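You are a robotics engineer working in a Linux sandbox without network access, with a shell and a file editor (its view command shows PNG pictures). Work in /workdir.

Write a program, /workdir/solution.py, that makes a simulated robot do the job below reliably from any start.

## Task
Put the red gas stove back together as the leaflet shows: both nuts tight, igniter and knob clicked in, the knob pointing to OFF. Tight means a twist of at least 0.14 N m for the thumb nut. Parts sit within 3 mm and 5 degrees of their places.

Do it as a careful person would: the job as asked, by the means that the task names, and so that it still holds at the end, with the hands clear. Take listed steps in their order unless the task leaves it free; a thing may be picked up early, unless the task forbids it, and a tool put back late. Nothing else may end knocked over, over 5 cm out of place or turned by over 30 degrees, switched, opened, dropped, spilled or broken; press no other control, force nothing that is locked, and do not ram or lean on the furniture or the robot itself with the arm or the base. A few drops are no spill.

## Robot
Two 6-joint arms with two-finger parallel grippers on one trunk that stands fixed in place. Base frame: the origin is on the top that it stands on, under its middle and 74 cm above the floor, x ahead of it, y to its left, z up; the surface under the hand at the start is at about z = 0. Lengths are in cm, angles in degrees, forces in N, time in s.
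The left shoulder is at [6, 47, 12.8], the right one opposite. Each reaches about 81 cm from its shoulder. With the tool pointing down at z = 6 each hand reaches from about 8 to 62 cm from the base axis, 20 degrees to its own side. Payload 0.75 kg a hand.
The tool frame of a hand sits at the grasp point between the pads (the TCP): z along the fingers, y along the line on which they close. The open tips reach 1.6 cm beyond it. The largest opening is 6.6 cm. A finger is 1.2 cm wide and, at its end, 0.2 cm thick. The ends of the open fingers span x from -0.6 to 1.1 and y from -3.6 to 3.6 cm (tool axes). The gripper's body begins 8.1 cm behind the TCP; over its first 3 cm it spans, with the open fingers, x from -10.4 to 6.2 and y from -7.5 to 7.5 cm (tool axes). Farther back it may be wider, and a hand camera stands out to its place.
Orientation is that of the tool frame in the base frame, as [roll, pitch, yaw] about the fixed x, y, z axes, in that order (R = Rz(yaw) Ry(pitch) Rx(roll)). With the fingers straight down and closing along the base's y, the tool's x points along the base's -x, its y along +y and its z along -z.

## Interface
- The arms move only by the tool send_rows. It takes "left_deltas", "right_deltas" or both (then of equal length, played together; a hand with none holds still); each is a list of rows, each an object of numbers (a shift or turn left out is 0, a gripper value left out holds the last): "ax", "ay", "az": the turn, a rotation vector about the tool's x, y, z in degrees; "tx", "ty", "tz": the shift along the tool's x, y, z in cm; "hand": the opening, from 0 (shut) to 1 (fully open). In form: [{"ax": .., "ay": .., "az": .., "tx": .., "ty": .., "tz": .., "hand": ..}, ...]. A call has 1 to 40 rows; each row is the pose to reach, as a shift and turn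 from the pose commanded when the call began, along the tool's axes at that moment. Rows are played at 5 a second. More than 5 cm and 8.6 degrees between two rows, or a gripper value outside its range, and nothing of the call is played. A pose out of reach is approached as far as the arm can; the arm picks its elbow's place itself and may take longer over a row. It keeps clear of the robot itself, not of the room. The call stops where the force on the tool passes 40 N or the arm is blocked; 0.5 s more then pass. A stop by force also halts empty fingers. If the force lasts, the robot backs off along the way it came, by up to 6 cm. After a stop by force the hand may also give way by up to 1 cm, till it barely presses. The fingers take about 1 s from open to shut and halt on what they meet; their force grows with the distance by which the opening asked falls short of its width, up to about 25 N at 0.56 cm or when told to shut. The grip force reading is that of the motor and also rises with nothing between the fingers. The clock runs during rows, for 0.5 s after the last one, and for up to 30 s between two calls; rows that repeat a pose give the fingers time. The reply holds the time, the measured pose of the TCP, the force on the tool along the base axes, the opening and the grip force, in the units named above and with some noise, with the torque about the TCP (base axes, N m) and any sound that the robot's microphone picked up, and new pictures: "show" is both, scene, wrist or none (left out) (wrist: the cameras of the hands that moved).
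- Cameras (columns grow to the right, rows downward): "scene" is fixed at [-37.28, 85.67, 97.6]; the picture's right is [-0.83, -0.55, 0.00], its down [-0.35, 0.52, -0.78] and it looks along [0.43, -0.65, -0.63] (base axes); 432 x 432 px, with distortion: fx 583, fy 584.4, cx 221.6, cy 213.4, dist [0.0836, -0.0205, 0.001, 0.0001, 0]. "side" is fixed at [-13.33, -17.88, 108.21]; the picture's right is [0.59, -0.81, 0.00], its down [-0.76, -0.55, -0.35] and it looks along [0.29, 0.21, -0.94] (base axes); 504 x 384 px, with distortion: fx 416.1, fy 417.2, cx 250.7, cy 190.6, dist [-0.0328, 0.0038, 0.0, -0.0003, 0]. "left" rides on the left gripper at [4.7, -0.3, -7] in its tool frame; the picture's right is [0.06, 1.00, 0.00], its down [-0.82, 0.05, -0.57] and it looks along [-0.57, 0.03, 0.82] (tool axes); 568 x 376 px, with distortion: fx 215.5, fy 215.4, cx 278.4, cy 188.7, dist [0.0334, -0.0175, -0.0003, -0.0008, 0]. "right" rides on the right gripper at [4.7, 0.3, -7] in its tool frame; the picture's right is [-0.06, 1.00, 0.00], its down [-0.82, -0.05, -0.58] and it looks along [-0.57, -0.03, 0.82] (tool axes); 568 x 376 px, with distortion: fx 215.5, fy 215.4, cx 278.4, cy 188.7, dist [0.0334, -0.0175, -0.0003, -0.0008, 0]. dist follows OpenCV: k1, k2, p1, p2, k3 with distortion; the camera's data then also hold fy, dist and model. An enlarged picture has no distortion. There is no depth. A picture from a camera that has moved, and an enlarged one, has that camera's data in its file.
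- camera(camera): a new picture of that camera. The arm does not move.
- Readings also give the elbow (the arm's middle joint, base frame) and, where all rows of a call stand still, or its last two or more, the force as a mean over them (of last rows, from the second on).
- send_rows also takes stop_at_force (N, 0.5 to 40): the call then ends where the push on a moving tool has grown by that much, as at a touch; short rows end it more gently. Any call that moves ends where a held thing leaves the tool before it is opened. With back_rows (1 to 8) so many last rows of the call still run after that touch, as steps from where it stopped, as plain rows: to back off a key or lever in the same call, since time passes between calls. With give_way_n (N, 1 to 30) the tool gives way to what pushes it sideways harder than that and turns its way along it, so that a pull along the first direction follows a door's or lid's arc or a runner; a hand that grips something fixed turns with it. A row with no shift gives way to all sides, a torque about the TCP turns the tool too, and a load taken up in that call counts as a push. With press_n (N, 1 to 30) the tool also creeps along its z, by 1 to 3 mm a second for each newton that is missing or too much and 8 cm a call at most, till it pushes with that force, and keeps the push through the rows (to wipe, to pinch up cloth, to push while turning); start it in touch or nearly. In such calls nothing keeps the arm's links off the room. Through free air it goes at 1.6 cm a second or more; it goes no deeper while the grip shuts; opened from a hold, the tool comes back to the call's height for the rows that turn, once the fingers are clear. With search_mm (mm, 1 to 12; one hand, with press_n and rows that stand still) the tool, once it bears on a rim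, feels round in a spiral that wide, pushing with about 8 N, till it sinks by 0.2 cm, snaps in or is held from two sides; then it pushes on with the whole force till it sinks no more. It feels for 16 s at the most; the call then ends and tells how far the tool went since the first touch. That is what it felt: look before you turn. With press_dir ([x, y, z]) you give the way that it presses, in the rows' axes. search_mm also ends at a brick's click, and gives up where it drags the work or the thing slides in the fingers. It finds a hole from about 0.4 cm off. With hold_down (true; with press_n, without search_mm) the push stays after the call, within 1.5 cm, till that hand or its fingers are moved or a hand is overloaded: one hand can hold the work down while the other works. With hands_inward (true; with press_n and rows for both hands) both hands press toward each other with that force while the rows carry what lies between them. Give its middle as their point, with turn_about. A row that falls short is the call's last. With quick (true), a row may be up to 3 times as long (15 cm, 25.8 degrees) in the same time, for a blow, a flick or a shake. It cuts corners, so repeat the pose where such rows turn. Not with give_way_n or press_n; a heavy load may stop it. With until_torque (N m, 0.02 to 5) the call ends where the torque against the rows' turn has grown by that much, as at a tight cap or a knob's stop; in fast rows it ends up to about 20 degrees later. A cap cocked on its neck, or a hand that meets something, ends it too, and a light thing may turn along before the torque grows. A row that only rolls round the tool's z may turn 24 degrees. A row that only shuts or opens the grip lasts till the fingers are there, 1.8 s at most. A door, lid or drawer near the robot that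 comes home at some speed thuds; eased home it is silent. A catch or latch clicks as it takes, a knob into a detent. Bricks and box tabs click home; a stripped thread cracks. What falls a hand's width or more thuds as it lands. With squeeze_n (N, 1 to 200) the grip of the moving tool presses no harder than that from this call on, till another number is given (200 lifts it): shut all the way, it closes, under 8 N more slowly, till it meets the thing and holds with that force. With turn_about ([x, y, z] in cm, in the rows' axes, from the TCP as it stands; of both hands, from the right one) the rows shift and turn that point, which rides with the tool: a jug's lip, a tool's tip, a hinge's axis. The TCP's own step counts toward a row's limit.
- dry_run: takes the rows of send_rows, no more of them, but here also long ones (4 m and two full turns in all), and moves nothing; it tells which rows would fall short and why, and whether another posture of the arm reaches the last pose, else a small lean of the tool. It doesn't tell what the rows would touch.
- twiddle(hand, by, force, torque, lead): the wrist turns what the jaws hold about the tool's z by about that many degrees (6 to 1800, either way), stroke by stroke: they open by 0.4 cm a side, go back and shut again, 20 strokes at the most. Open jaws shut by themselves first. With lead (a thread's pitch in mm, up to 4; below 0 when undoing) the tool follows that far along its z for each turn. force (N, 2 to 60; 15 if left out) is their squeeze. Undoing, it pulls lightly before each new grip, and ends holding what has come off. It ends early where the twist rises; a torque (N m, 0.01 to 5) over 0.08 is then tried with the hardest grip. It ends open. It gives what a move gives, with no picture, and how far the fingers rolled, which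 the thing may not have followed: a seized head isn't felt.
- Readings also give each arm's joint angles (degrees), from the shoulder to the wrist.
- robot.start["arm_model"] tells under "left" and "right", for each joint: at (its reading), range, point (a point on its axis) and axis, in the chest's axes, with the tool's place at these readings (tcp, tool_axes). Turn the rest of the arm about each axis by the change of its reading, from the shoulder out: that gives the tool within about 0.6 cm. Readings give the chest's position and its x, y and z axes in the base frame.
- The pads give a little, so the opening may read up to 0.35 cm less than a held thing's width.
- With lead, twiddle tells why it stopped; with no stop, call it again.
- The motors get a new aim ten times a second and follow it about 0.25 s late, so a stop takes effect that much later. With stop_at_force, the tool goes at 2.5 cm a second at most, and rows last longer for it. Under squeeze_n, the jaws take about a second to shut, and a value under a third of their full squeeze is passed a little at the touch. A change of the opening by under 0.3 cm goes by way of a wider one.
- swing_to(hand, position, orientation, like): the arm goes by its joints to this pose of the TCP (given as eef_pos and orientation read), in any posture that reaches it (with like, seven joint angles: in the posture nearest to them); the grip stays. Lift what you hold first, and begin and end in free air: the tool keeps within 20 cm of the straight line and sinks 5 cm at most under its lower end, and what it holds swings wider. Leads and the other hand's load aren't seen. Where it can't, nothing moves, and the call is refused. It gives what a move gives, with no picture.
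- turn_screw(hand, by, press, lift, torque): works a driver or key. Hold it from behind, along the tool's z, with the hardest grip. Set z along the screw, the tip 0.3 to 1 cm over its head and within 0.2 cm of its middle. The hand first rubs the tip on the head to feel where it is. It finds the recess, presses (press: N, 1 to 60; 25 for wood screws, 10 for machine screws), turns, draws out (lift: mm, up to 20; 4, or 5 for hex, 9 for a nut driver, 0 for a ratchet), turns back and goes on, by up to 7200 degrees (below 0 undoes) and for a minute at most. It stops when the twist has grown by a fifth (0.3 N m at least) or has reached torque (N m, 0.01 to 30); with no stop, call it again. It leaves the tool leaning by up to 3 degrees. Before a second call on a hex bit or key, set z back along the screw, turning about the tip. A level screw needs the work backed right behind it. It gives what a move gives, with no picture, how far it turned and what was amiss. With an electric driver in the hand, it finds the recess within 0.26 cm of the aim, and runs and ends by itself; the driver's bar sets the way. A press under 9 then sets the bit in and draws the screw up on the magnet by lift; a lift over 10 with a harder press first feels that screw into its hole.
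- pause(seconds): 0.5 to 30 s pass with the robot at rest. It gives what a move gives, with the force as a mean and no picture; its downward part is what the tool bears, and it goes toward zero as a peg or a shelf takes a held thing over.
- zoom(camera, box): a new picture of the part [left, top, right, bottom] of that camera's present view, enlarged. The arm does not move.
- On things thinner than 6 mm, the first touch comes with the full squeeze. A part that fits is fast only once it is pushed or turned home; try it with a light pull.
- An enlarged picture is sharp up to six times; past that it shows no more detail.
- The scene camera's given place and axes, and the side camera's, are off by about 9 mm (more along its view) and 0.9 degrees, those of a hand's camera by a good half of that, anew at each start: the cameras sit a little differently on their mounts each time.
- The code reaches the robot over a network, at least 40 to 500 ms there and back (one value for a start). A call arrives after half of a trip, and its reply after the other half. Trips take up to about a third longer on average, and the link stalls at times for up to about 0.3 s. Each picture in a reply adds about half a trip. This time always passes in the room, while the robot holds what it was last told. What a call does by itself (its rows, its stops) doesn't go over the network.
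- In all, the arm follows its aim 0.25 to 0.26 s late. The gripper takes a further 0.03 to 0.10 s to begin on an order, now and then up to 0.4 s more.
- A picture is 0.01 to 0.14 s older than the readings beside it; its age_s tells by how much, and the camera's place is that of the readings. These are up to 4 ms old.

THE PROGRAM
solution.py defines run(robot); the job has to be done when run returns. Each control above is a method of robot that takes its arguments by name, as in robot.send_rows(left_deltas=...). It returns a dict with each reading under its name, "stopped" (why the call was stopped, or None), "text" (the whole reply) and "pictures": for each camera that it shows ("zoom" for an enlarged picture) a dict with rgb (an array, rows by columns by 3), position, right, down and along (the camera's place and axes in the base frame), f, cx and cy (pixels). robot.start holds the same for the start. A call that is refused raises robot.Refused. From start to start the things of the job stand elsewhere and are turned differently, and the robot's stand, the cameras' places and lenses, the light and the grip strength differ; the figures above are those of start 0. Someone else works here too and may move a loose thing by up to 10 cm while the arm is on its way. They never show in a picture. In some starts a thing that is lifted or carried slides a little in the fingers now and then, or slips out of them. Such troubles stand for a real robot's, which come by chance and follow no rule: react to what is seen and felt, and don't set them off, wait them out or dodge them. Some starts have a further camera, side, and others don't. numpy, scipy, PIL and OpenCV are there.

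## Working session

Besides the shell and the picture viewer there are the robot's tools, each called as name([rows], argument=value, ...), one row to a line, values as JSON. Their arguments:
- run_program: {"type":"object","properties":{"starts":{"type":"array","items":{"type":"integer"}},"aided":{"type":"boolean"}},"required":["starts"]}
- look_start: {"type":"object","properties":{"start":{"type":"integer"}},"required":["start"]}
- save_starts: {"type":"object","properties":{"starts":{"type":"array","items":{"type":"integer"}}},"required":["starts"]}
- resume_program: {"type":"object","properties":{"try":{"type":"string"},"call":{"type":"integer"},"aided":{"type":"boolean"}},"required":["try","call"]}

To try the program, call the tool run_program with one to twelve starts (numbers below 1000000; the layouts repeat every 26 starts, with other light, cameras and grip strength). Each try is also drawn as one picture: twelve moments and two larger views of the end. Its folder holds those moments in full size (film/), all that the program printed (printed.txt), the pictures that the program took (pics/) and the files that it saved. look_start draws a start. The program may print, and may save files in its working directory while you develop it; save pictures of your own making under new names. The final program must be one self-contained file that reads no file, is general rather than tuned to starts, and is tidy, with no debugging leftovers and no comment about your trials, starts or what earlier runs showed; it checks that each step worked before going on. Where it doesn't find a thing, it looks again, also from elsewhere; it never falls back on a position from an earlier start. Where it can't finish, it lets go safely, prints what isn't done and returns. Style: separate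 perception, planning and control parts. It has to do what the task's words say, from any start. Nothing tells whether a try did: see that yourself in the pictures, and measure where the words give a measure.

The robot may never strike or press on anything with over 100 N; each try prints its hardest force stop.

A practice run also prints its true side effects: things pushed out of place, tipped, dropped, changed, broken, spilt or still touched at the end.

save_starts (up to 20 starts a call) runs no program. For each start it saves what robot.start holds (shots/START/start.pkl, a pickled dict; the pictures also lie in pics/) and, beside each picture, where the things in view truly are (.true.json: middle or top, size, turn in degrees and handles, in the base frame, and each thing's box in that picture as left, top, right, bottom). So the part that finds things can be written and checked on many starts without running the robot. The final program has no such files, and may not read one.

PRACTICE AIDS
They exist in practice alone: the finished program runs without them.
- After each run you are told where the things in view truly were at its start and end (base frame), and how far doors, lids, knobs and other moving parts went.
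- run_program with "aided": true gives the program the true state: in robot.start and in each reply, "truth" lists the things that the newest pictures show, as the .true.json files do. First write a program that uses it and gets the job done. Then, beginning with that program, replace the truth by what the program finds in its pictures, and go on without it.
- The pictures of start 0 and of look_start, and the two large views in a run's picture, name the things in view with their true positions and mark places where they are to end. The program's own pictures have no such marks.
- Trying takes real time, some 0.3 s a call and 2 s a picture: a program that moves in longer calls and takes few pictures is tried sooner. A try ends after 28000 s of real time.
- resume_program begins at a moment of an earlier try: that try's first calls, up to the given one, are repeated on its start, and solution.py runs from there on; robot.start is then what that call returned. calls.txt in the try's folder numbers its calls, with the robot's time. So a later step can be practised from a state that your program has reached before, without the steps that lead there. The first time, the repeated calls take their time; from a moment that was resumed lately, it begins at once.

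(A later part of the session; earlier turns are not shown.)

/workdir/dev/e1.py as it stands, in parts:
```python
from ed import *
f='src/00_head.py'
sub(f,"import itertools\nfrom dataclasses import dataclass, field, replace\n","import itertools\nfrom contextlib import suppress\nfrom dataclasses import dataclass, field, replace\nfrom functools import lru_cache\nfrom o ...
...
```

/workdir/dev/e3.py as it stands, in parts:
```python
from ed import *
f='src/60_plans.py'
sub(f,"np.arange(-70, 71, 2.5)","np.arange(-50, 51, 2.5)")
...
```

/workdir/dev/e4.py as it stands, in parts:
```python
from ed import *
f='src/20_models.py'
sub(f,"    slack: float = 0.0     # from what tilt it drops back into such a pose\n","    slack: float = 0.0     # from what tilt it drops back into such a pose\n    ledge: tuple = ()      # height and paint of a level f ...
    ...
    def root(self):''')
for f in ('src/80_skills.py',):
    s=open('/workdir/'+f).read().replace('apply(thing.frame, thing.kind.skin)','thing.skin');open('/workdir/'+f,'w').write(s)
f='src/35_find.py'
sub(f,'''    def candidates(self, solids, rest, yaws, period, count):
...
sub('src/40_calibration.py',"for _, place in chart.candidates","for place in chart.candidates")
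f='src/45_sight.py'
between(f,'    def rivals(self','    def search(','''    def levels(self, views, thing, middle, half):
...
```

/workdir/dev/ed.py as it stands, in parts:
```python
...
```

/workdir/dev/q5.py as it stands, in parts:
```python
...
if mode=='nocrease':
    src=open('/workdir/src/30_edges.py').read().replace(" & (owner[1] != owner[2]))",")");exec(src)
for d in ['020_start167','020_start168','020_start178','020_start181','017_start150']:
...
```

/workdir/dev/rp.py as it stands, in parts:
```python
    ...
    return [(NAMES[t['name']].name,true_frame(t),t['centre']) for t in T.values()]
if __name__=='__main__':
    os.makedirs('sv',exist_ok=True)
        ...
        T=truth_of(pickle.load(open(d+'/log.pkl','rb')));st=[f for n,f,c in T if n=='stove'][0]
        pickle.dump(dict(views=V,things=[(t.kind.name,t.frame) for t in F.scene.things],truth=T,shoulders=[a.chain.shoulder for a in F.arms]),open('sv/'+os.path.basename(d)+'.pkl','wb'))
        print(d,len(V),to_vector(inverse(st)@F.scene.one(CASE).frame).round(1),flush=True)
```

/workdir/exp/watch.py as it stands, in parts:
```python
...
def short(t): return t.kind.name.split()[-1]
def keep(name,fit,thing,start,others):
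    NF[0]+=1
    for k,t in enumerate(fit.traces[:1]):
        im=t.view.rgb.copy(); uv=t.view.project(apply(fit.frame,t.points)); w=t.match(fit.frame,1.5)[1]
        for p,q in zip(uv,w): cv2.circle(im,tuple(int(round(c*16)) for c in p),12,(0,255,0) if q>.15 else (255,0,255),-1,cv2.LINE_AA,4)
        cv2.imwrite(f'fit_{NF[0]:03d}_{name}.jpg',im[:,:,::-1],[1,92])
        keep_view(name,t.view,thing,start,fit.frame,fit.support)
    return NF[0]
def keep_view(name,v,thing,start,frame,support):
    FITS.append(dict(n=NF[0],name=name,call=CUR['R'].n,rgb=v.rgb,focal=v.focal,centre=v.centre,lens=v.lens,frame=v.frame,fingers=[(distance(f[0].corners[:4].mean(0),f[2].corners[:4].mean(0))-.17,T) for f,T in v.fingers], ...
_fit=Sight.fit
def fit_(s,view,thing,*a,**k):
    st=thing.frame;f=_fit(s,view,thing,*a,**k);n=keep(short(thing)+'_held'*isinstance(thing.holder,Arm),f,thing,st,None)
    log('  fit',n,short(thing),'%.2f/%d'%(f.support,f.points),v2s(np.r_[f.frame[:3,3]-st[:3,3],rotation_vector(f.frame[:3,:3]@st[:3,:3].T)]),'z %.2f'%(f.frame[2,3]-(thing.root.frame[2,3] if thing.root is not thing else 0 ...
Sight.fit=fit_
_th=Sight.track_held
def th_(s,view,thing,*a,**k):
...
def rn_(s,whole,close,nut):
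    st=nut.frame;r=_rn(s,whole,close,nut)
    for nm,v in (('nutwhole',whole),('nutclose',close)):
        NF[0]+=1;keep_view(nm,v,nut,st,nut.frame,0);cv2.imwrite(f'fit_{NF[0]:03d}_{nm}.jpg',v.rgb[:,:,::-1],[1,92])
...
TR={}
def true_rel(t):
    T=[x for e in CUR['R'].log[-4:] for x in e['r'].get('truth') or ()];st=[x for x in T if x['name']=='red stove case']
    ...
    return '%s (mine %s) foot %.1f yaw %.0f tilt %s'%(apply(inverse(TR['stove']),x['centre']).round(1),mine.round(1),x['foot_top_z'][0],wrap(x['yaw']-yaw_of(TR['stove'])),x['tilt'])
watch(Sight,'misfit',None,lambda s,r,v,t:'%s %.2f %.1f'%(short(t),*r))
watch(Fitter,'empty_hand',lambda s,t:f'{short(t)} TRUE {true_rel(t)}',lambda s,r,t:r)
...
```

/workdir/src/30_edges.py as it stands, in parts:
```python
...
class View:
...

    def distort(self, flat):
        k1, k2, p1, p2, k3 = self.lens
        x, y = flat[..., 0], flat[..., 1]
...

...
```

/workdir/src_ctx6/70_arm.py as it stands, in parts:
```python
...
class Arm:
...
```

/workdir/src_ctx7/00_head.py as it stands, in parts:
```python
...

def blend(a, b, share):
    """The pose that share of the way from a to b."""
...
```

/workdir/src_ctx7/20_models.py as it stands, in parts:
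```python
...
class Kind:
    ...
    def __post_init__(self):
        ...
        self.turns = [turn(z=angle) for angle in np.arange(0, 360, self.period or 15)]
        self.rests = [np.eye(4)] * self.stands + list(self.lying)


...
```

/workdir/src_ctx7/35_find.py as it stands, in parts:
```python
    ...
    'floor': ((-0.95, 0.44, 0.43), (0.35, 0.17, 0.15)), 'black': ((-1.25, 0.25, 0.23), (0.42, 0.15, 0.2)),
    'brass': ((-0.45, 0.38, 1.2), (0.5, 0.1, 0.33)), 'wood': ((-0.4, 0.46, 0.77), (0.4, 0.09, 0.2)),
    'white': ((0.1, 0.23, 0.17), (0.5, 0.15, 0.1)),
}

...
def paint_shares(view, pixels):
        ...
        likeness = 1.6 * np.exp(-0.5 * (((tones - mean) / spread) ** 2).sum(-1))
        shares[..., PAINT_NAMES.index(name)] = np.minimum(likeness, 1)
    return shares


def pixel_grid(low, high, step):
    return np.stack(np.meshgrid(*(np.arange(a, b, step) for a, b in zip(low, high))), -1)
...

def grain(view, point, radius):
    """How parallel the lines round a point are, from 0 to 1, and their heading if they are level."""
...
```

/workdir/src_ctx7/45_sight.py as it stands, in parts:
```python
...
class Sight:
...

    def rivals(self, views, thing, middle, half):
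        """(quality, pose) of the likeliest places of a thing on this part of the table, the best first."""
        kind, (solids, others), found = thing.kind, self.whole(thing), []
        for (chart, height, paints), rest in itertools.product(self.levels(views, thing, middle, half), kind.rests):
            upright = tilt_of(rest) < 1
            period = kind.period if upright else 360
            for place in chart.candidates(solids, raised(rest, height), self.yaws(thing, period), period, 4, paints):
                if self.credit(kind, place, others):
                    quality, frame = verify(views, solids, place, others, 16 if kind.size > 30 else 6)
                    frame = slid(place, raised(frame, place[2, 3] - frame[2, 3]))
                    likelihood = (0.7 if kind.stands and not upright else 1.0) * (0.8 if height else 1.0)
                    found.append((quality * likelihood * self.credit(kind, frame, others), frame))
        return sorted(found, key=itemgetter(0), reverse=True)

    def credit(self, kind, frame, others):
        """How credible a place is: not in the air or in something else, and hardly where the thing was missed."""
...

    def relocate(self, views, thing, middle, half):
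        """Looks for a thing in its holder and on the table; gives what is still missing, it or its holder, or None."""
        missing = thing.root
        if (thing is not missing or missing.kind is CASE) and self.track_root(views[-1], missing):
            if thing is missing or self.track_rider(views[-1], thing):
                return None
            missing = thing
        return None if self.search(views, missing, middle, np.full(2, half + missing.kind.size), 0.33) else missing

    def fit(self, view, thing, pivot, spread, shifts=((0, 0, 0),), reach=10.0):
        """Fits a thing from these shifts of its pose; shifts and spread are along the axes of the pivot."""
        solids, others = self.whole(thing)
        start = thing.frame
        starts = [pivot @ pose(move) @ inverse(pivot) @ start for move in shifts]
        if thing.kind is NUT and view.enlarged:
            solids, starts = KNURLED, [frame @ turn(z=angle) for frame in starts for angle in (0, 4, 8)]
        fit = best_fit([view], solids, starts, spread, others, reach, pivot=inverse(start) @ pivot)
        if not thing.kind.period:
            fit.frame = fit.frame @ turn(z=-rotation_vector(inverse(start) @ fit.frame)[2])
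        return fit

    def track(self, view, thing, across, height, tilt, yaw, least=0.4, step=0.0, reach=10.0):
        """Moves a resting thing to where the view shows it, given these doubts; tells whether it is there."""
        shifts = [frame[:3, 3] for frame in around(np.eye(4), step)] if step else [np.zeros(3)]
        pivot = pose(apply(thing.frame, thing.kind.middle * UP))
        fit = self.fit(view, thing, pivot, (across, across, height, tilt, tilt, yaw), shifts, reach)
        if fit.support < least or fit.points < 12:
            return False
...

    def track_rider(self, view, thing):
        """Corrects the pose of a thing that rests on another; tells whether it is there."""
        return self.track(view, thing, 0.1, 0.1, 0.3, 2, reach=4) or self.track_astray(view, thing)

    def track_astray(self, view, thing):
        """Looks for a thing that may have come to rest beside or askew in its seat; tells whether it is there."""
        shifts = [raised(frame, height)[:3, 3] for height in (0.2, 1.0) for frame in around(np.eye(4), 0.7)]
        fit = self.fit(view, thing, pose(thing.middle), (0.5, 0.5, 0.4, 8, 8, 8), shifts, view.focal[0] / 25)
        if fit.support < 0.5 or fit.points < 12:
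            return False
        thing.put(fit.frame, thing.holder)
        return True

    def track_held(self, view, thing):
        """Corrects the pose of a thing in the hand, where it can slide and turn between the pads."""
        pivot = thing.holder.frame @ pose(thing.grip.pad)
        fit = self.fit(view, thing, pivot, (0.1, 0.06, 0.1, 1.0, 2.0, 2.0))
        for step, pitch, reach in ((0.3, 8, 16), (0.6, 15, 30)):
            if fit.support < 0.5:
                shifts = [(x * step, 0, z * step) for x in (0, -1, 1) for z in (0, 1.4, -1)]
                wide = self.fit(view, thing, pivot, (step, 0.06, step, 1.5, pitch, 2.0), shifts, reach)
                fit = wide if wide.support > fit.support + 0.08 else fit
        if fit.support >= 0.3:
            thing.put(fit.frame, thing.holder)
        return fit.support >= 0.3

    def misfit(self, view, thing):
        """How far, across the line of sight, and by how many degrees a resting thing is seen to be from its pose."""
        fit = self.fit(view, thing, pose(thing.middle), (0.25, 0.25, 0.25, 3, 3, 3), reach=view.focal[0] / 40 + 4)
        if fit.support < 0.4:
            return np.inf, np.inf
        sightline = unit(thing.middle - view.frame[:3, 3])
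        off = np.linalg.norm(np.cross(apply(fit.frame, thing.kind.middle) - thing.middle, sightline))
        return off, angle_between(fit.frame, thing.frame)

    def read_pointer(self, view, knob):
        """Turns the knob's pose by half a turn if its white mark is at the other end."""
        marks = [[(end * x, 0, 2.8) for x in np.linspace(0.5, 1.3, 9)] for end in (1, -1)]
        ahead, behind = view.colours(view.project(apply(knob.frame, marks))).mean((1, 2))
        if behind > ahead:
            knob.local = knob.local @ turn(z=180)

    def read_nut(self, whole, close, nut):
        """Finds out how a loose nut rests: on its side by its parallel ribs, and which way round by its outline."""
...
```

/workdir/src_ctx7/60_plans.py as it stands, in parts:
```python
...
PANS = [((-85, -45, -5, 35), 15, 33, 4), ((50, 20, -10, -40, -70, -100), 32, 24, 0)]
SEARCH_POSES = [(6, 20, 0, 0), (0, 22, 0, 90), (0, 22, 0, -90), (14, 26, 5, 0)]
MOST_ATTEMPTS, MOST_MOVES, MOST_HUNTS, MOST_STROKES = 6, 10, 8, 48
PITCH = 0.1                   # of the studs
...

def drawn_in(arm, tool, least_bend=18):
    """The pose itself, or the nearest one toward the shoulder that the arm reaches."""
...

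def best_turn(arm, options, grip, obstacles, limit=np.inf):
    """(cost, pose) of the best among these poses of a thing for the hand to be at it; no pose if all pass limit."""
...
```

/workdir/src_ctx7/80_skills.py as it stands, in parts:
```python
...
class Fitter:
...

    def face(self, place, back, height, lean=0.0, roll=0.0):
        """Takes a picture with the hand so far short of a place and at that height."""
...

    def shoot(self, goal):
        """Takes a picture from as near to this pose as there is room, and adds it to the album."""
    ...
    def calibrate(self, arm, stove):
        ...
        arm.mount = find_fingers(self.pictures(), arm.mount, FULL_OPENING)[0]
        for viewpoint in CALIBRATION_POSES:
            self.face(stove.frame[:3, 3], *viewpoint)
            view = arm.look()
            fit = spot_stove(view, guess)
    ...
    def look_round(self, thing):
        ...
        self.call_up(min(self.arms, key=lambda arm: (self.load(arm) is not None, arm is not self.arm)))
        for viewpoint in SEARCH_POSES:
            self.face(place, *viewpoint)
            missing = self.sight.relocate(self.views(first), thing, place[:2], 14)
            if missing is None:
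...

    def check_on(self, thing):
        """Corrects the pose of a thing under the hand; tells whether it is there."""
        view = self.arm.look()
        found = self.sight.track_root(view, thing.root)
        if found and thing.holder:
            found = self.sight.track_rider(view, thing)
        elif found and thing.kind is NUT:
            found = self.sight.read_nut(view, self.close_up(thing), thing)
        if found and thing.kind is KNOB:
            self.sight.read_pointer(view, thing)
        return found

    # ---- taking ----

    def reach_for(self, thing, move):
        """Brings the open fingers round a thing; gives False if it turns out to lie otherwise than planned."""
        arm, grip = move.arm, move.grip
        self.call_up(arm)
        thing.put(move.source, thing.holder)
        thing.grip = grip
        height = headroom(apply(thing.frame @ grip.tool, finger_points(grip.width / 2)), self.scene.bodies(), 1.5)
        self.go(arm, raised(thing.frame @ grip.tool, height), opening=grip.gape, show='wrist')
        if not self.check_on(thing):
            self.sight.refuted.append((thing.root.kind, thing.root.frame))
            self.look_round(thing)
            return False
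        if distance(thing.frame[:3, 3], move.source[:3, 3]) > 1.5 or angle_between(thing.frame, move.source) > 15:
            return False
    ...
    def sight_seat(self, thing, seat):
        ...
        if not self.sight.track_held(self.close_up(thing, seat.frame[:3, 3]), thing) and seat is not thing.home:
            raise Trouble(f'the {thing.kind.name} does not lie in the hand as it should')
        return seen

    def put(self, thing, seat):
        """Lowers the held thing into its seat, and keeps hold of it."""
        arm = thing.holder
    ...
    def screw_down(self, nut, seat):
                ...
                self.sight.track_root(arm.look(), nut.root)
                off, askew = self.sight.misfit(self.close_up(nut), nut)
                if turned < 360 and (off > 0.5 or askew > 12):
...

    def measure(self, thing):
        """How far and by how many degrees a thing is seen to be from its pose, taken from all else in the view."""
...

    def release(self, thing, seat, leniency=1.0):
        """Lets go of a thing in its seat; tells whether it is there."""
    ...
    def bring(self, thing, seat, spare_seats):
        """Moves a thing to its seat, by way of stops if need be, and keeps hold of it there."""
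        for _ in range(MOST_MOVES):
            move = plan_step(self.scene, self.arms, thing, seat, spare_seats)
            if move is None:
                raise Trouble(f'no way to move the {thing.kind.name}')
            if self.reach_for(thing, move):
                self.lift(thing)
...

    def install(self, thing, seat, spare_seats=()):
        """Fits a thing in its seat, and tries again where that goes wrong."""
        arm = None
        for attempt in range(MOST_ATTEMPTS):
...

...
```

```bash
cd /workdir/dev; python3 - <<'EOF'
from ed import *
sub('src/35_find.py',"""    'brass': ((-0.45, 0.38, 1.2), (0.5, 0.1, 0.33)), 'wood': ((-0.4, 0.46, 0.77), (0.4, 0.09, 0.2)),
    'white': ((0.1, 0.23, 0.17), (0.5, 0.15, 0.1)),
""","""    'wood': ((-0.4, 0.46, 0.77), (0.4, 0.09, 0.2)), 'white': ((0.1, 0.23, 0.17), (0.5, 0.15, 0.1)),
""")
sub('src/35_find.py',"""np.minimum(likeness, 1)
    return shares
""","""np.minimum(likeness, 1)
    yellowness = tones[..., 2] - 1.2 * np.maximum(tones[..., 1], 0.3)
    shares[..., PAINT_NAMES.index('brass')] = np.clip((yellowness - 0.25) / 0.3, 0, 1)
    return shares
""")
EOF
cat > sv.py <<'EOF'
from lib import *
def load_sv(f):
    d=pickle.load(open(f,'rb'));V=[]
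    for e in d['views']: v=view_of(e);v.table=e['table'];V.append(v)
    sc=Scene(d['shoulders']);sc.things=[Thing(KINDS[n],F) for n,F in d['things']]
    s=int(f.split('start')[1][:-4]);T=true_things(s);fix=sc.one(CASE).frame@inverse([t for t in T if t.kind is CASE][0].frame)
    for t in T: t.local=fix@t.local
    return V,sc,T
if __name__=='__main__':
  for f in sorted(glob.glob('sv/*.pkl'))[int(sys.argv[1])::2]:
    V,sc,T=load_sv(f);S=Sight(sc);txt=f[3:-4]
    for t in T:
        if t.kind not in (CASE,LEAFLET,NUT,RING): sc.things.append(t)
    for kind in (RING,NUT,NUT):
        t=Thing(kind,np.eye(4));sc.things.append(t);R=S.rivals(V,t,*TABLE_TOP)
        ok=[min([level_distance(apply(F,kind.middle),x.middle) for x in T if x.kind is kind],default=9)<1.8 for q,F in R]
        txt+=' | %s %.2f false %.2f'%(kind.name[-4:],max([q for (q,F),o in zip(R,ok) if o],default=0),max([q for (q,F),o in zip(R,ok) if not o],default=0))+('' if ok[0] else ' WRONG')
        t.put(R[0][1])
    print(txt,flush=True)
EOF
time (OMP_NUM_THREADS=1 python3 sv.py 0 > /tmp/a 2>&1 & OMP_NUM_THREADS=1 python3 sv.py 1 > /tmp/b 2>&1; wait); sort /tmp/a /tmp/b
```

```text
015_start130 | ring 0.53 false 0.01 |  nut 0.68 false 0.10 |  nut 0.28 false 0.10
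015_start131 | ring 0.53 false 0.03 |  nut 0.54 false 0.01 |  nut 0.52 false 0.01
015_start132 | ring 0.44 false 0.02 |  nut 0.49 false 0.06 |  nut 0.34 false 0.06
015_start133 | ring 0.42 false 0.02 |  nut 0.75 false 0.10 |  nut 0.73 false 0.10
015_start134 | ring 0.69 false 0.04 |  nut 0.58 false 0.04 |  nut 0.53 false 0.04
015_start135 | ring 0.15 false 0.03 |  nut 0.69 false 0.04 |  nut 0.63 false 0.04
015_start136 | ring 0.32 false 0.02 |  nut 0.66 false 0.05 |  nut 0.41 false 0.05
015_start137 | ring 0.63 false 0.02 |  nut 0.74 false 0.03 |  nut 0.34 false 0.03
015_start138 | ring 0.69 false 0.03 |  nut 0.43 false 0.10 |  nut 0.44 false 0.10
015_start139 | ring 0.57 false 0.02 |  nut 0.69 false 0.17 |  nut 0.28 false 0.17
015_start140 | ring 0.30 false 0.01 |  nut 0.65 false 0.07 |  nut 0.63 false 0.07
015_start143 | ring 0.64 false 0.01 |  nut 0.52 false 0.05 |  nut 0.50 false 0.05
017_start135 | ring 0.17 false 0.03 |  nut 0.69 false 0.05 |  nut 0.61 false 0.05
017_start144 | ring 0.51 false 0.01 |  nut 0.73 false 0.06 |  nut 0.63 false 0.06
017_start145 | ring 0.49 false 0.01 |  nut 0.63 false 0.03 |  nut 0.45 false 0.03
017_start146 | ring 0.60 false 0.03 |  nut 0.69 false 0.06 |  nut 0.49 false 0.06
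017_start147 | ring 0.58 false 0.03 |  nut 0.64 false 0.01 |  nut 0.32 false 0.01
017_start148 | ring 0.55 false 0.02 |  nut 0.59 false 0.04 |  nut 0.57 false 0.04
017_start149 | ring 0.60 false 0.01 |  nut 0.68 false 0.05 |  nut 0.64 false 0.02
017_start150 | ring 0.38 false 0.01 |  nut 0.62 false 0.02 |  nut 0.16 false 0.02
017_start151 | ring 0.52 false 0.02 |  nut 0.57 false 0.06 |  nut 0.40 false 0.06
017_start153 | ring 0.74 false 0.02 |  nut 0.53 false 0.01 |  nut 0.45 false 0.01
017_start154 | ring 0.61 false 0.03 |  nut 0.63 false 0.07 |  nut 0.55 false 0.07
017_start156 | ring 0.43 false 0.01 |  nut 0.59 false 0.05 |  nut 0.53 false 0.05
020_start167 | ring 0.48 false 0.01 |  nut 0.46 false 0.04 |  nut 0.43 false 0.04
020_start168 | ring 0.42 false 0.02 |  nut 0.32 false 0.03 |  nut 0.22 false 0.03
020_start178 | ring 0.55 false 0.01 |  nut 0.42 false 0.07 |  nut 0.41 false 0.07
020_start181 | ring 0.61 false 0.02 |  nut 0.58 false 0.05 |  nut 0.39 false 0.01
real	7m37.660s
user	14m50.706s
sys	0m3.065s
```

```bash
cd /workdir/dev; python3 - <<'EOF'
from ed import *
# ---- edges
sub('src/30_edges.py',"""    def distort(self, flat):
""","""    def carry(self, change):
        \"\"\"Moves the camera and the fingers along with the things that they show.\"\"\"
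        self.frame, self.fingers = change @ self.frame, [(solids, change @ tool) for solids, tool in self.fingers]

    def distort(self, flat):
""")
# ---- sight
f='src/45_sight.py'
between(f,"    def rivals(","    def credit(",'''    def rivals(self, views, thing, middle, half):
        """(quality, pose) of the likeliest places of a thing on this part of the table, the best first."""
        kind, (solids, others), found = thing.kind, self.whole(thing), []
        rests = [np.eye(4)] if kind.stands else kind.lying
        for (chart, height, paints), rest in itertools.product(self.levels(views, thing, middle, half), rests):
            period = kind.period if kind.stands else 360
            for place in chart.candidates(solids, raised(rest, height), self.yaws(thing, period), period, 4, paints):
                if self.credit(kind, place, others):
                    quality, frame = verify(views, solids, place, others, 16 if kind.size > 30 else 6)
                    frame = slid(place, raised(frame, place[2, 3] - frame[2, 3]))
                    allowance = (1.5 if kind is NUT else 1.0) * (0.9 if height else 1.0)
                    found.append((quality * allowance * self.credit(kind, frame, others), frame))
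        return sorted(found, key=itemgetter(0), reverse=True)

''')
between(f,"    def relocate(","    def track(",'''    def relocate(self, views, thing, middle, half):
        """Looks for a thing in its holder and on the table; gives what is still missing, it or its holder, or None."""
        missing = thing.root
        if (thing is not missing or missing.kind is CASE) and self.track_root(views[-1], missing):
            if thing is missing or self.track_astray(views[-2:], thing):
                return None
            missing = thing
        return None if self.search(views, missing, middle, np.full(2, half + missing.kind.size), 0.33) else missing

    def fit(self, views, thing, pivot, spread, moves=(np.eye(4),), reach=10.0):
        """Fits a thing from these changes of its pose; they and the spread are given along the axes of the pivot."""
        solids, others = self.whole(thing)
        start = thing.frame
        starts = [pivot @ move @ inverse(pivot) @ start for move in moves]
        if thing.kind is NUT and all(view.enlarged for view in views):
            solids, starts = KNURLED, [frame @ turn(z=angle) for frame in starts for angle in (0, 4, 8)]
        fit = best_fit(views, solids, starts, spread, others, reach, pivot=inverse(start) @ pivot)
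        if not thing.kind.period:
            fit.frame = fit.frame @ turn(z=-rotation_vector(inverse(start) @ fit.frame)[2])
        return fit

''')
sub(f,"""        shifts = [frame[:3, 3] for frame in around(np.eye(4), step)] if step else [np.zeros(3)]
        pivot = pose(apply(thing.frame, thing.kind.middle * UP))
        fit = self.fit(view, thing, pivot, (across, across, height, tilt, tilt, yaw), shifts, reach)
""","""        moves, pivot = around(np.eye(4), step)[:9 if step else 1], pose(apply(thing.frame, thing.kind.middle * UP))
        fit = self.fit([view], thing, pivot, (across, across, height, tilt, tilt, yaw), moves, reach)
""")
between(f,"    def track_rider(","    def read_pointer(",'''    def track_rider(self, view, thing):
        """Corrects the pose of a thing that rests on another; tells whether it is there."""
        return self.track(view, thing, 0.1, 0.1, 0.3, 2, reach=4)

    def track_astray(self, views, thing):
        """Looks for a thing that may have come to rest beside or askew in its seat; tells whether it is there."""
        moves = [raised(move, height) for height in (0.2, 1.0) for move in around(np.eye(4), 0.7)]
        if thing.kind is PRONG:
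            moves += [shift(z=1) @ turn(y=pitch) for pitch in (-20, 20, 45)]
        pivot = thing.frame @ shift(z=thing.kind.middle[2])
        fit = self.fit(views, thing, pivot, (0.5, 0.5, 0.4, 8, 8, 8), moves, views[-1].focal[0] / 25)
        if fit.support < 0.5 or fit.points < 12:
            return False
        thing.put(fit.frame, thing.holder)
        return True

    def track_held(self, view, thing):
        """Corrects the pose of a thing in the hand, where it can slide and turn between the pads.

        A prong is seen edge on, which shows too little for a wide search.
        """
        pivot = thing.holder.frame @ pose(thing.grip.pad)
        fit = self.fit([view], thing, pivot, (0.1, 0.06, 0.1, 1.0, 2.0, 2.0))
        for step, pitch, reach in ((0.3, 8, 16), (0.6, 15, 30)):
            if fit.support < 0.5 and thing.kind is not PRONG:
                moves = [shift(x * step, 0, z * step) for x in (0, -1, 1) for z in (0, 1.4, -1)]
                wide = self.fit([view], thing, pivot, (step, 0.06, step, 1.5, pitch, 2.0), moves, reach)
                fit = wide if wide.support > fit.support + 0.08 else fit
        if fit.support >= 0.3:
            thing.put(fit.frame, thing.holder)
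        return fit.support >= 0.3

    def misfit(self, views, thing):
        """How far, across the lines of sight, and by how many degrees a resting thing is seen to be from its pose."""
        reach = max(view.focal[0] for view in views) / 40 + 4
        fit = self.fit(views, thing, pose(thing.middle), (0.25, 0.25, 0.25, 3, 3, 3), reach=reach)
        if fit.support < 0.4:
            return np.inf, np.inf
        sightlines = unit([thing.middle - view.frame[:3, 3] for view in views])
        offsets = np.cross(apply(fit.frame, thing.kind.middle) - thing.middle, sightlines)
        return np.linalg.norm(offsets, axis=1).max(), angle_between(fit.frame, thing.frame)

''')
between(f,"    def read_nut(",None,'''    def read_nut(self, top, side, nut):
        """Finds out where and how a loose nut rests, from enlarged views; tells whether it is there."""
        rays = [view.rays(brass_spot(view, nut.middle, 1.6)) for view in (top, side)]
        place = crossing([view.frame[:3, 3] for view in (top, side)], rays)
        parallel, yaw = grain(top, place + 0.8 * UP, 0.6)
        rated = []
        for rest in [turn(z=yaw + end) @ NUT.lying[0] for end in (0, 180)] + [np.eye(4), NUT_ON_ITS_HEAD]:
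            start = pose(place - apply(rest, NUT.middle)) @ rest
            fit = fit_pose([top, side], NUT.solids, start, (0.3, 0.3, 0.3, 6, 6, 6), self.scene.obstacles(nut),
                           top.focal[0] / 40, inverse(start) @ pose(place))
            rated.append((fit.support + 0.1 * ((parallel > 0.45) == (45 < tilt_of(rest) < 135)), fit.frame, start))
        support, frame, start = max(rated, key=itemgetter(0))
        if support > 0.4:
            nut.put(slid(start, frame))
        return support > 0.4
''')
sub('src/35_find.py','''def grain(view, point, radius):''','''def brass_spot(view, point, radius):
    """The middle of the brass that shows round a point, in pixels."""
    middle, span = view.project(point), radius * view.focal[0] / distance(view.frame[:3, 3], point)
    pixels = pixel_grid((0, 0), view.size, 4)
    brass = paint_shares(view, pixels)[..., PAINT_NAMES.index('brass')] + 1e-6
    for reach in (1.6, 1.2, 1.0, 1.0):
        near = np.linalg.norm(pixels - middle, axis=2) < reach * span
        middle = np.average(pixels[near], 0, brass[near]) if near.any() else middle
    return middle


def grain(view, point, radius):''')
sub('src/00_head.py','''def blend(a, b, share):''','''def crossing(origins, directions):
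    """The point nearest to all these lines."""
    across = [np.eye(3) - np.outer(direction, direction) for direction in directions]
    return np.linalg.lstsq(sum(across), sum(part @ origin for part, origin in zip(across, origins)), rcond=None)[0]


def blend(a, b, share):''')
sub('src/20_models.py',"""        self.rests = [np.eye(4)] * self.stands + list(self.lying)
""","")
# ---- plans
sub('src/60_plans.py','''def best_turn(''','''def viewpoint(arm, scene, thing, back, height, lean, across=None):
    """The handiest pose, so far short of a thing and so high over it, for a free view of it.

    If across is given, the camera should look across that heading.
    """
    obstacles, others, skin, rated = scene.obstacles(), scene.obstacles(thing), thing.skin, []
    for azimuth in yaw_of(arm.frame) + np.arange(0, 360, 30):
        tool = hand_pose(thing.middle - back * rotation(azimuth * UP)[:, 0] + height * UP, azimuth, lean)
        if strain(arm, tool) < NO_WAY:
            rise = headroom(apply(tool, finger_points(FULL_OPENING)), obstacles, 2.0)
            tool = raised(tool, rise)
            eye = apply(tool, arm.mount[:3, 3])
            hidden = cast_rays(others, eye, unit(skin - eye))[0] < np.linalg.norm(skin - eye, axis=1) - 0.3
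            along = 0 if across is None else np.cos(np.radians(azimuth - across))
            cost = (strain(arm, tool) + crowding(arm, tool, FULL_OPENING, obstacles)
                    + 0.3 * rise + 15 * hidden.mean() + 6 * along ** 2)
            rated.append((cost, tool))
    return min(rated, key=itemgetter(0))[1] if rated else short_of(arm, thing.middle, back, thing.middle[2] + height, lean)


def best_turn(''')
sub('src/60_plans.py','''def drawn_in(''','''def short_of(arm, place, back, height, lean=0.0, roll=0.0):
    """A pose of the hand so far short of a place, as seen from the arm's stand, and at that height."""
    offset = place - arm.chain.shoulder
    return outpost(arm, heading(offset), max(np.hypot(*offset[:2]) - back, 15), height, lean, roll)


def drawn_in(''')
sub('src/60_plans.py',"SEARCH_POSES = [(6, 20, 0, 0), (0, 22, 0, 90), (0, 22, 0, -90), (14, 26, 5, 0)]",
 "SEARCH_POSES = [((6, 20, 0, 0), (0, 22, 0, 90)), ((14, 26, 5, 0), (0, 22, 0, -90))]")
# ---- skills
f='src/80_skills.py'
between(f,"    def face(","    def shoot(","")
sub(f,"""            self.face(stove.frame[:3, 3], *viewpoint)
""","""            self.shoot(short_of(arm, stove.frame[:3, 3], *stance))
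""")
sub(f,"for viewpoint in CALIBRATION_POSES:","for stance in CALIBRATION_POSES:")
sub(f,"""        for viewpoint in SEARCH_POSES:
            self.face(place, *viewpoint)
""","""        for stances in SEARCH_POSES:
            for stance in stances:
                self.shoot(short_of(self.arm, place, *stance))
""")
between(f,"    def check_on(","    # ---- taking ----",'''    def check_on(self, thing):
        """Corrects the pose of a thing under the hand; tells whether it is there."""
        view = self.arm.look()
        found = self.sight.track_root(view, thing.root) and (thing.holder is None or self.sight.track_rider(view, thing))
        if found and thing.kind is KNOB:
            self.sight.read_pointer(view, thing)
        return found

    def miss(self, thing):
        """Notes that a thing is not where it was thought to be, and looks for it."""
        self.sight.refuted.append((thing.root.kind, thing.root.frame))
        self.look_round(thing)

    def examine(self, nut):
        """Looks at a loose nut from the top and from the side; tells whether it is there, and notes how it rests."""
        self.call_up(nearest(self.arms, nut.frame))
        views = []
        for stance in NUT_STANCES:
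            self.shoot(viewpoint(self.arm, self.scene, nut, *stance))
            views.append(self.arm.zoom(nut.middle + grid(*[(-1.6, 1.6)] * 3, 4)))
        return self.sight.read_nut(*views, nut)

''')
sub(f,"""            self.sight.refuted.append((thing.root.kind, thing.root.frame))
            self.look_round(thing)
            return False
        if distance""","""            self.miss(thing)
            return False
        if distance""")
sub(f,"""            raise Trouble(f'the {thing.kind.name} does not lie in the hand as it should')
        return seen
""","""            raise Trouble(f'the {thing.kind.name} does not lie in the hand as it should')
        if seat.thread and tilt_of(thing.local) < 169:
            raise Trouble(f'the {thing.kind.name} lies crooked in the hand')
        return seen
""")
sub(f,"self.sight.misfit(self.close_up(nut), nut)","self.sight.misfit([self.close_up(nut)], nut)")
between(f,"    def measure(","    def release(",'''    def register(self, thing):
        """Corrects the pose of what a thing rests on, by all but the thing itself; gives the change."""
        root, holder, local = thing.root, thing.holder, thing.local
        before = root.frame
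        thing.put(thing.frame)
        self.sight.track_root(self.arm.look(), root)
        thing.holder, thing.local = holder, local
        return root.frame @ inverse(before)

    def inspect(self, thing, seat, leniency=1.0):
        """Looks at a thing from above and from the side; tells whether it sits in its seat, else finds where it is."""
        self.register(thing)
        above, size = self.close_up(thing), thing.kind.size
        self.shoot(viewpoint(self.arm, self.scene, thing, 5 + size / 2, 3 + size / 4, 20, yaw_of(self.arm.frame)))
        above.carry(self.register(thing))
        views = [above, self.close_up(thing)]
        off, askew = self.sight.misfit(views, thing)
        if off < 0.35 * leniency and askew < seat.play * leniency:
            thing.home = seat
            return True
        if not self.sight.track_astray(views, thing):
            self.look_round(thing)
        return False

''')
sub(f,"""        for _ in range(MOST_MOVES):
            move = plan_step""","""        for _ in range(MOST_MOVES):
            if thing.kind is NUT and not self.examine(thing):
                self.miss(thing)
                continue
            move = plan_step""")
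between(f,"    def install(","    def wind_up(",'''    def install(self, thing, seat, spare_seats=()):
        """Fits a thing in its seat, and tries again where that goes wrong."""
        arm, upset = None, False
        for attempt in range(MOST_ATTEMPTS):
            try:
                if upset and not self.empty_hand(thing):
                    self.look_round(thing)
                upset = False
                if not (arm and is_fast(thing, seat)):
                    arm = self.bring(thing, seat, spare_seats)
                elif seat.thread and not self.reach_for(thing, Move(arm, thing.grip, thing.frame, seat)):
                    continue
                if seat.thread:
                    self.screw_down(thing, seat)
                if self.release(thing, seat, 1 + 0.15 * attempt):
                    return
                print(f'Trying again: the {thing.kind.name} does not sit right.')
            except Trouble as trouble:
                print(f'Trying again: {trouble}.')
                upset = True
        raise DeadEnd(f'the {thing.kind.name} could not be fitted')

''')
sub('src/60_plans.py',"MOST_ATTEMPTS,","NUT_STANCES = [(-4.7, 6, 0), (3, 4, 12)]  # straight down on it, and from the side\nMOST_ATTEMPTS,")
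# ---- watch
f='exp/watch.py'
between(f,"def keep(name","_th=Sight.track_held",'''def keep(name,fit,thing,start,others):
    for k,t in enumerate(fit.traces):
        NF[0]+=1
        im=t.view.rgb.copy(); uv=t.view.project(apply(fit.frame,t.points)); w=t.match(fit.frame,1.5)[1]
        for p,q in zip(uv,w): cv2.circle(im,tuple(int(round(c*16)) for c in p),12,(0,255,0) if q>.15 else (255,0,255),-1,cv2.LINE_AA,4)
        cv2.imwrite(f'fit_{NF[0]:03d}_{name}.jpg',im[:,:,::-1],[1,92])
        keep_view(name,t.view,thing,start,fit.frame,fit.support)
    return NF[0]
def keep_view(name,v,thing,start,frame,support):
    FITS.append(dict(n=NF[0],name=name,call=CUR['R'].n,rgb=v.rgb,focal=v.focal,centre=v.centre,lens=v.lens,frame=v.frame,table=v.table,truth=true_one(thing),stove=TR.get('stove'),fingers=[(distance(f[0].corners[:4].mean(0),f[2].corners[:4].mean(0))-.17,T) for f,T in v.fingers],start=start,fit=frame,support=support,things=[(o.kind.name,o.frame,o is thing,o.rides_on(thing)) for o in CUR['F'].scene.things]))
_fit=Sight.fit
def fit_(s,views,thing,*a,**k):
    st=thing.frame;f=_fit(s,views,thing,*a,**k);n=keep(short(thing)+'_held'*isinstance(thing.holder,Arm),f,thing,st,None)
    log('  fit',n,short(thing),'x%d'%len(views) if len(views)>1 else '','%.2f/%d'%(f.support,f.points),v2s(np.r_[f.frame[:3,3]-st[:3,3],rotation_vector(f.frame[:3,:3]@st[:3,:3].T)]),'z %.2f'%(f.frame[2,3]-(thing.root.frame[2,3] if thing.root is not thing else 0)));return f
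Sight.fit=fit_
''')
between(f,"def true_rel(t):","watch(Sight,'misfit'",'''def true_one(t):
    T=[x for e in CUR['R'].log[-4:] for x in e['r'].get('truth') or ()];st=[x for x in T if x['name']=='red stove case']
    if st: TR['stove']=true_frame(st[-1])
    c=[x for x in T if NAMES.get(x['name']) is t.kind]
    if not c or 'stove' not in TR: return None
    mine=apply(inverse(CUR['F'].scene.one(CASE).frame),t.middle);return min(c[::-1],key=lambda x:distance(apply(inverse(TR['stove']),x['centre']),mine))
def true_rel(t):
    x=true_one(t)
    if x is None: return '-'
    S=inverse(CUR['F'].scene.one(CASE).frame)
    return '%s foot %.1f yaw %.0f tilt %s (mine %s y%.0f t%.0f)'%(apply(inverse(TR['stove']),x['centre']).round(1),x['foot_top_z'][0],wrap(x['yaw']-yaw_of(TR['stove'])),x['tilt'],apply(S,t.middle).round(1),yaw_of(S@t.frame),tilt_of(t.frame))
''')
sub(f,"('nutwhole',whole),('nutclose',close)","('nuttop',whole),('nutside',close)")
EOF
grep -n "\.rests\|self\.face\|\.face(" ../src/*.py
cat > ../exp/d1.py <<'EOF'


# ---- experiment: drop nuts again and again, read them ----
def _run(robot):
    F=Fitter(robot);F.survey();F.take_bearings();F.find_parts();rng=np.random.default_rng(int(abs(robot.start['left_eef_pos'][0])*1000))
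    sc=F.scene;stove=sc.one(CASE);nuts=sc.all(NUT)
    for k in range(9):
        nut=nuts[k%2]
        try:
            for _ in range(3):
                if F.examine(nut): break
                F.miss(nut)
            obstacles=sc.obstacles(nut);arm=nearest(F.arms,nut.frame);best=None
            for g in NUT.grips:
                c,T=best_turn(arm,[nut.frame@s for s in NUT.turns],g,obstacles,best[0] if best else NO_WAY)
                if T is not None: best=(c,T,g)
            if best is None: log('NO GRIP');continue
            if not F.reach_for(nut,Move(arm,best[2],best[1],Seat(None,np.eye(4)),best[0])): continue
            F.lift(nut)
            if k in (4,7): p=apply(stove.frame,(rng.choice([-1,1])*5,rng.uniform(-4,4),10))
            else: p=free_places(sc,nut,[arm],8)[rng.integers(8)][:3,3]+(0,0,rng.uniform(4,8))
            F.go(arm,short_of(arm,p,0,p[2],rng.uniform(-30,30),rng.uniform(-40,40)));arm.set_fingers(4);nut.put(shift(*nut.middle[:2]));F.let_go(4);F.look_round(nut)
        except (Trouble,DeadEnd) as e:
            log('EXC',e)
            with suppress(Trouble,DeadEnd):
                if not F.empty_hand(nut): F.look_round(nut)
    F.wind_up()
EOF
cd ..; ./mk.sh exp/aid.py exp/watch.py exp/j2.py exp/d1.py
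```

```text
(no output)
```

run_program(starts=[167,181,168,157], aided=true)

```text
start 167: the program ran to its end; ended at 1020 s after 285 calls; force stops 0; side effects: none; picture: runs/021_start167/film.png
truly, at the start (base frame, cm): red stove case middle [27.2, -7.2, 4.3], turned 3.0 degrees; burner body middle [16.4, 14.4, 2.4], turned -137.0 degrees; drip plate middle [42.6, 27.4, 1.0], turned -2.0 degrees; flame ring middle [12.1, 31.1, 0.9], turned 80.0 degrees; burner cap middle [33.6, -25.5, 0.8], turned -67.0 degrees; pan prong middle [43.6, -30.8, 3.4], turned -172.0 degrees; pan prong middle [44.1, -34.7, 3.4], turned -172.0 degrees; pan prong middle [44.6, -38.7, 3.4], turned -172.0 degrees; pan prong middle [45.2, -42.7, 3.4], turned -172.0 degrees; igniter middle [20.9, -35.7, 3.6], turned -98.0 degrees; stove knob middle [30.8, -41.3, 1.4], turned 178.0 degrees; thumb nut middle [26.5, -28.1, 1.0], turned -93.0 degrees; thumb nut middle [36.1, -50.8, 0.8], turned 110.0 degrees; prong rack middle [43.4, -36.9, 1.2], turned -82.0 degrees; parts board middle [21.8, -29.8, 1.0], turned -98.0 degrees; leaflet middle [60.4, -10.7, 13.3], turned -94.0 degrees
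truly, at the end (base frame, cm): red stove case middle [27.2, -6.8, 4.3], turned 2.0 degrees; burner body middle [16.4, 14.4, 2.4], turned -137.0 degrees; drip plate middle [42.6, 27.4, 1.0], turned -2.0 degrees; flame ring middle [12.1, 31.1, 0.9], turned 80.0 degrees; burner cap middle [33.6, -25.5, 0.8], turned -67.0 degrees; pan prong middle [43.6, -30.8, 3.4], turned -172.0 degrees; pan prong middle [44.1, -34.7, 3.4], turned -172.0 degrees; pan prong middle [44.6, -38.7, 3.4], turned -172.0 degrees; pan prong middle [45.2, -42.7, 3.4], turned -172.0 degrees; igniter middle [20.9, -35.7, 3.6], turned -98.0 degrees; stove knob middle [30.8, -41.3, 1.4], turned 178.0 degrees; thumb nut middle [8.7, -3.3, 1.0], turned -40.0 degrees; thumb nut middle [1.5, -20.7, 0.8], turned 153.0 degrees; prong rack middle [43.4, -36.9, 1.2], turned -82.0 degrees; parts board middle [21.8, -29.8, 1.0], turned -98.0 degrees

start 181: the program ran to its end; ended at 822 s after 234 calls; force stops 2, the hardest at 48 N; side effects: gs nut0 on the floor; picture: runs/021_start181/film.png
truly, at the start (base frame, cm): red stove case middle [37.6, 7.6, 4.3], turned 98.0 degrees; burner body middle [14.5, 1.6, 2.4], turned 161.0 degrees; drip plate middle [34.6, 39.0, 1.0], turned -73.0 degrees; flame ring middle [21.5, 60.3, 0.9], turned -101.0 degrees; burner cap middle [11.8, -14.4, 0.8], turned -26.0 degrees; pan prong middle [43.1, -18.6, 3.4], turned -154.0 degrees; pan prong middle [44.9, -22.2, 3.4], turned -154.0 degrees; pan prong middle [46.6, -25.8, 3.4], turned -154.0 degrees; pan prong middle [48.4, -29.4, 3.4], turned -154.0 degrees; igniter middle [30.0, -26.4, 3.6], turned -78.0 degrees; stove knob middle [13.0, -31.4, 1.4], turned -146.0 degrees;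 thumb nut middle [24.1, -19.4, 1.0], turned -77.0 degrees; thumb nut middle [20.1, -25.9, 0.8], turned 91.0 degrees; parts board middle [28.7, -20.5, 1.0], turned -78.0 degrees; prong rack middle [44.8, -24.4, 1.2], turned -64.0 degrees; leaflet middle [62.5, 10.1, 13.3], turned -90.0 degrees
truly, at the end (base frame, cm): red stove case middle [37.6, 7.6, 4.3], turned 98.0 degrees; burner body middle [14.5, 1.6, 2.4], turned 161.0 degrees; drip plate middle [34.6, 39.0, 1.0], turned -73.0 degrees; flame ring middle [21.5, 60.3, 0.9], turned -101.0 degrees; burner cap middle [11.8, -14.4, 0.8], turned -26.0 degrees; pan prong middle [43.1, -18.6, 3.4], turned -154.0 degrees; pan prong middle [44.9, -22.2, 3.4], turned -154.0 degrees; pan prong middle [46.6, -25.8, 3.4], turned -154.0 degrees; pan prong middle [48.4, -29.4, 3.4], turned -154.0 degrees; igniter middle [30.0, -26.4, 3.6], turned -78.0 degrees; stove knob middle [13.0, -31.4, 1.4], turned -146.0 degrees; thumb nut middle [53.7, -41.8, -73.2], turned -28.0 degrees; thumb nut middle [30.9, -3.7, 2.6], turned -112.0 degrees; prong rack middle [44.8, -24.4, 1.2], turned -64.0 degrees; parts board middle [28.7, -20.5, 1.0], turned -78.0 degrees

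start 168: the program ran to its end; ended at 444 s after 150 calls; force stops 0; side effects: none; picture: runs/021_start168/film.png
truly, at the start (base frame, cm): red stove case middle [38.9, -7.3, 4.3], turned -95.0 degrees; burner body middle [18.9, 14.4, 2.4], turned 4.0 degrees; drip plate middle [41.7, 26.5, 1.0], turned -89.0 degrees; flame ring middle [24.4, 40.5, 0.9], turned -171.0 degrees; burner cap middle [12.5, -5.9, 0.8], turned -12.0 degrees; pan prong middle [46.0, -27.0, 3.4], turned -173.0 degrees; pan prong middle [46.5, -31.0, 3.4], turned -173.0 degrees; pan prong middle [46.9, -35.0, 3.4], turned -173.0 degrees; pan prong middle [47.4, -38.9, 3.4], turned -173.0 degrees; igniter middle [30.2, -45.0, 3.6], turned -90.0 degrees; stove knob middle [22.2, -19.6, 1.4], turned -143.0 degrees; thumb nut middle [12.7, -22.6, 0.8], turned 127.0 degrees; thumb nut middle [29.6, -31.2, 1.4], turned -149.0 degrees; parts board middle [30.2, -39.0, 1.0], turned -90.0 degrees; prong rack middle [45.7, -33.1, 1.2], turned -83.0 degrees; leaflet middle [62.9, -5.0, 13.3], turned -90.0 degrees
truly, at the end (base frame, cm): red stove case middle [38.9, -7.3, 4.3], turned -95.0 degrees; burner body middle [18.9, 14.4, 2.4], turned 4.0 degrees; drip plate middle [41.7, 26.5, 1.0], turned -89.0 degrees; flame ring middle [24.4, 40.5, 0.9], turned -171.0 degrees; burner cap middle [12.5, -5.9, 0.8], turned -12.0 degrees; pan prong middle [46.0, -27.0, 3.4], turned -173.0 degrees; pan prong middle [46.5, -31.0, 3.4], turned -173.0 degrees; pan prong middle [46.9, -35.0, 3.4], turned -173.0 degrees; pan prong middle [47.4, -38.9, 3.4], turned -173.0 degrees; igniter middle [30.2, -45.0, 3.6], turned -90.0 degrees; stove knob middle [22.2, -19.6, 1.4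], turned -143.0 degrees; thumb nut middle [36.8, -10.5, 2.9], turned 50.0 degrees; thumb nut middle [37.3, -7.6, 2.6], turned 40.0 degrees; parts board middle [30.3, -39.0, 1.0], turned -90.0 degrees; prong rack middle [45.7, -33.1, 1.2], turned -83.0 degrees

start 157: the program ran to its end; ended at 1638 s after 406 calls; force stops 0; side effects: none; picture: runs/021_start157/film.png
truly, at the start (base frame, cm): red stove case middle [28.8, -10.8, 4.3], turned 85.0 degrees; burner body middle [9.3, 9.2, 2.4], turned -3.0 degrees; drip plate middle [36.4, 23.0, 1.0], turned 106.0 degrees; flame ring middle [10.4, 25.4, 0.9], turned 143.0 degrees; burner cap middle [23.3, -46.8, 0.8], turned -157.0 degrees; pan prong middle [43.2, -32.2, 3.4], turned 174.0 degrees; pan prong middle [42.8, -36.2, 3.4], turned 174.0 degrees; pan prong middle [42.3, -40.1, 3.4], turned 174.0 degrees; pan prong middle [41.9, -44.1, 3.4], turned 174.0 degrees; igniter middle [32.0, -48.1, 3.6], turned -92.0 degrees; stove knob middle [19.4, -56.5, 1.4], turned -155.0 degrees; thumb nut middle [49.4, -21.2, 0.8], turned 175.0 degrees; thumb nut middle [51.8, -36.9, 0.8], turned -47.0 degrees; parts board middle [32.3, -42.1, 1.0], turned -92.0 degrees; prong rack middle [41.6, -38.0, 1.2], turned -96.0 degrees
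truly, at the end (base frame, cm): red stove case middle [28.8, -10.8, 4.3], turned 85.0 degrees; burner body middle [9.3, 9.2, 2.4], turned -3.0 degrees; drip plate middle [36.4, 23.0, 1.0], turned 106.0 degrees; flame ring middle [10.4, 25.4, 0.9], turned 143.0 degrees; burner cap middle [23.3, -46.8, 0.8], turned -157.0 degrees; pan prong middle [43.2, -32.2, 3.4], turned 174.0 degrees; pan prong middle [42.8, -36.2, 3.4], turned 174.0 degrees; pan prong middle [42.3, -40.1, 3.4], turned 174.0 degrees; pan prong middle [41.9, -44.1, 3.4], turned 174.0 degrees; igniter middle [32.0, -48.1, 3.6], turned -92.0 degrees; stove knob middle [19.4, -56.5, 1.4], turned -155.0 degrees; thumb nut middle [27.2, -20.1, 2.8], turned -48.0 degrees; thumb nut middle [42.6, -22.8, 1.0], turned 28.0 degrees; parts board middle [32.3, -42.1, 1.0], turned -92.0 degrees; prong rack middle [41.6, -38.0, 1.2], turned -96.0 degrees
```

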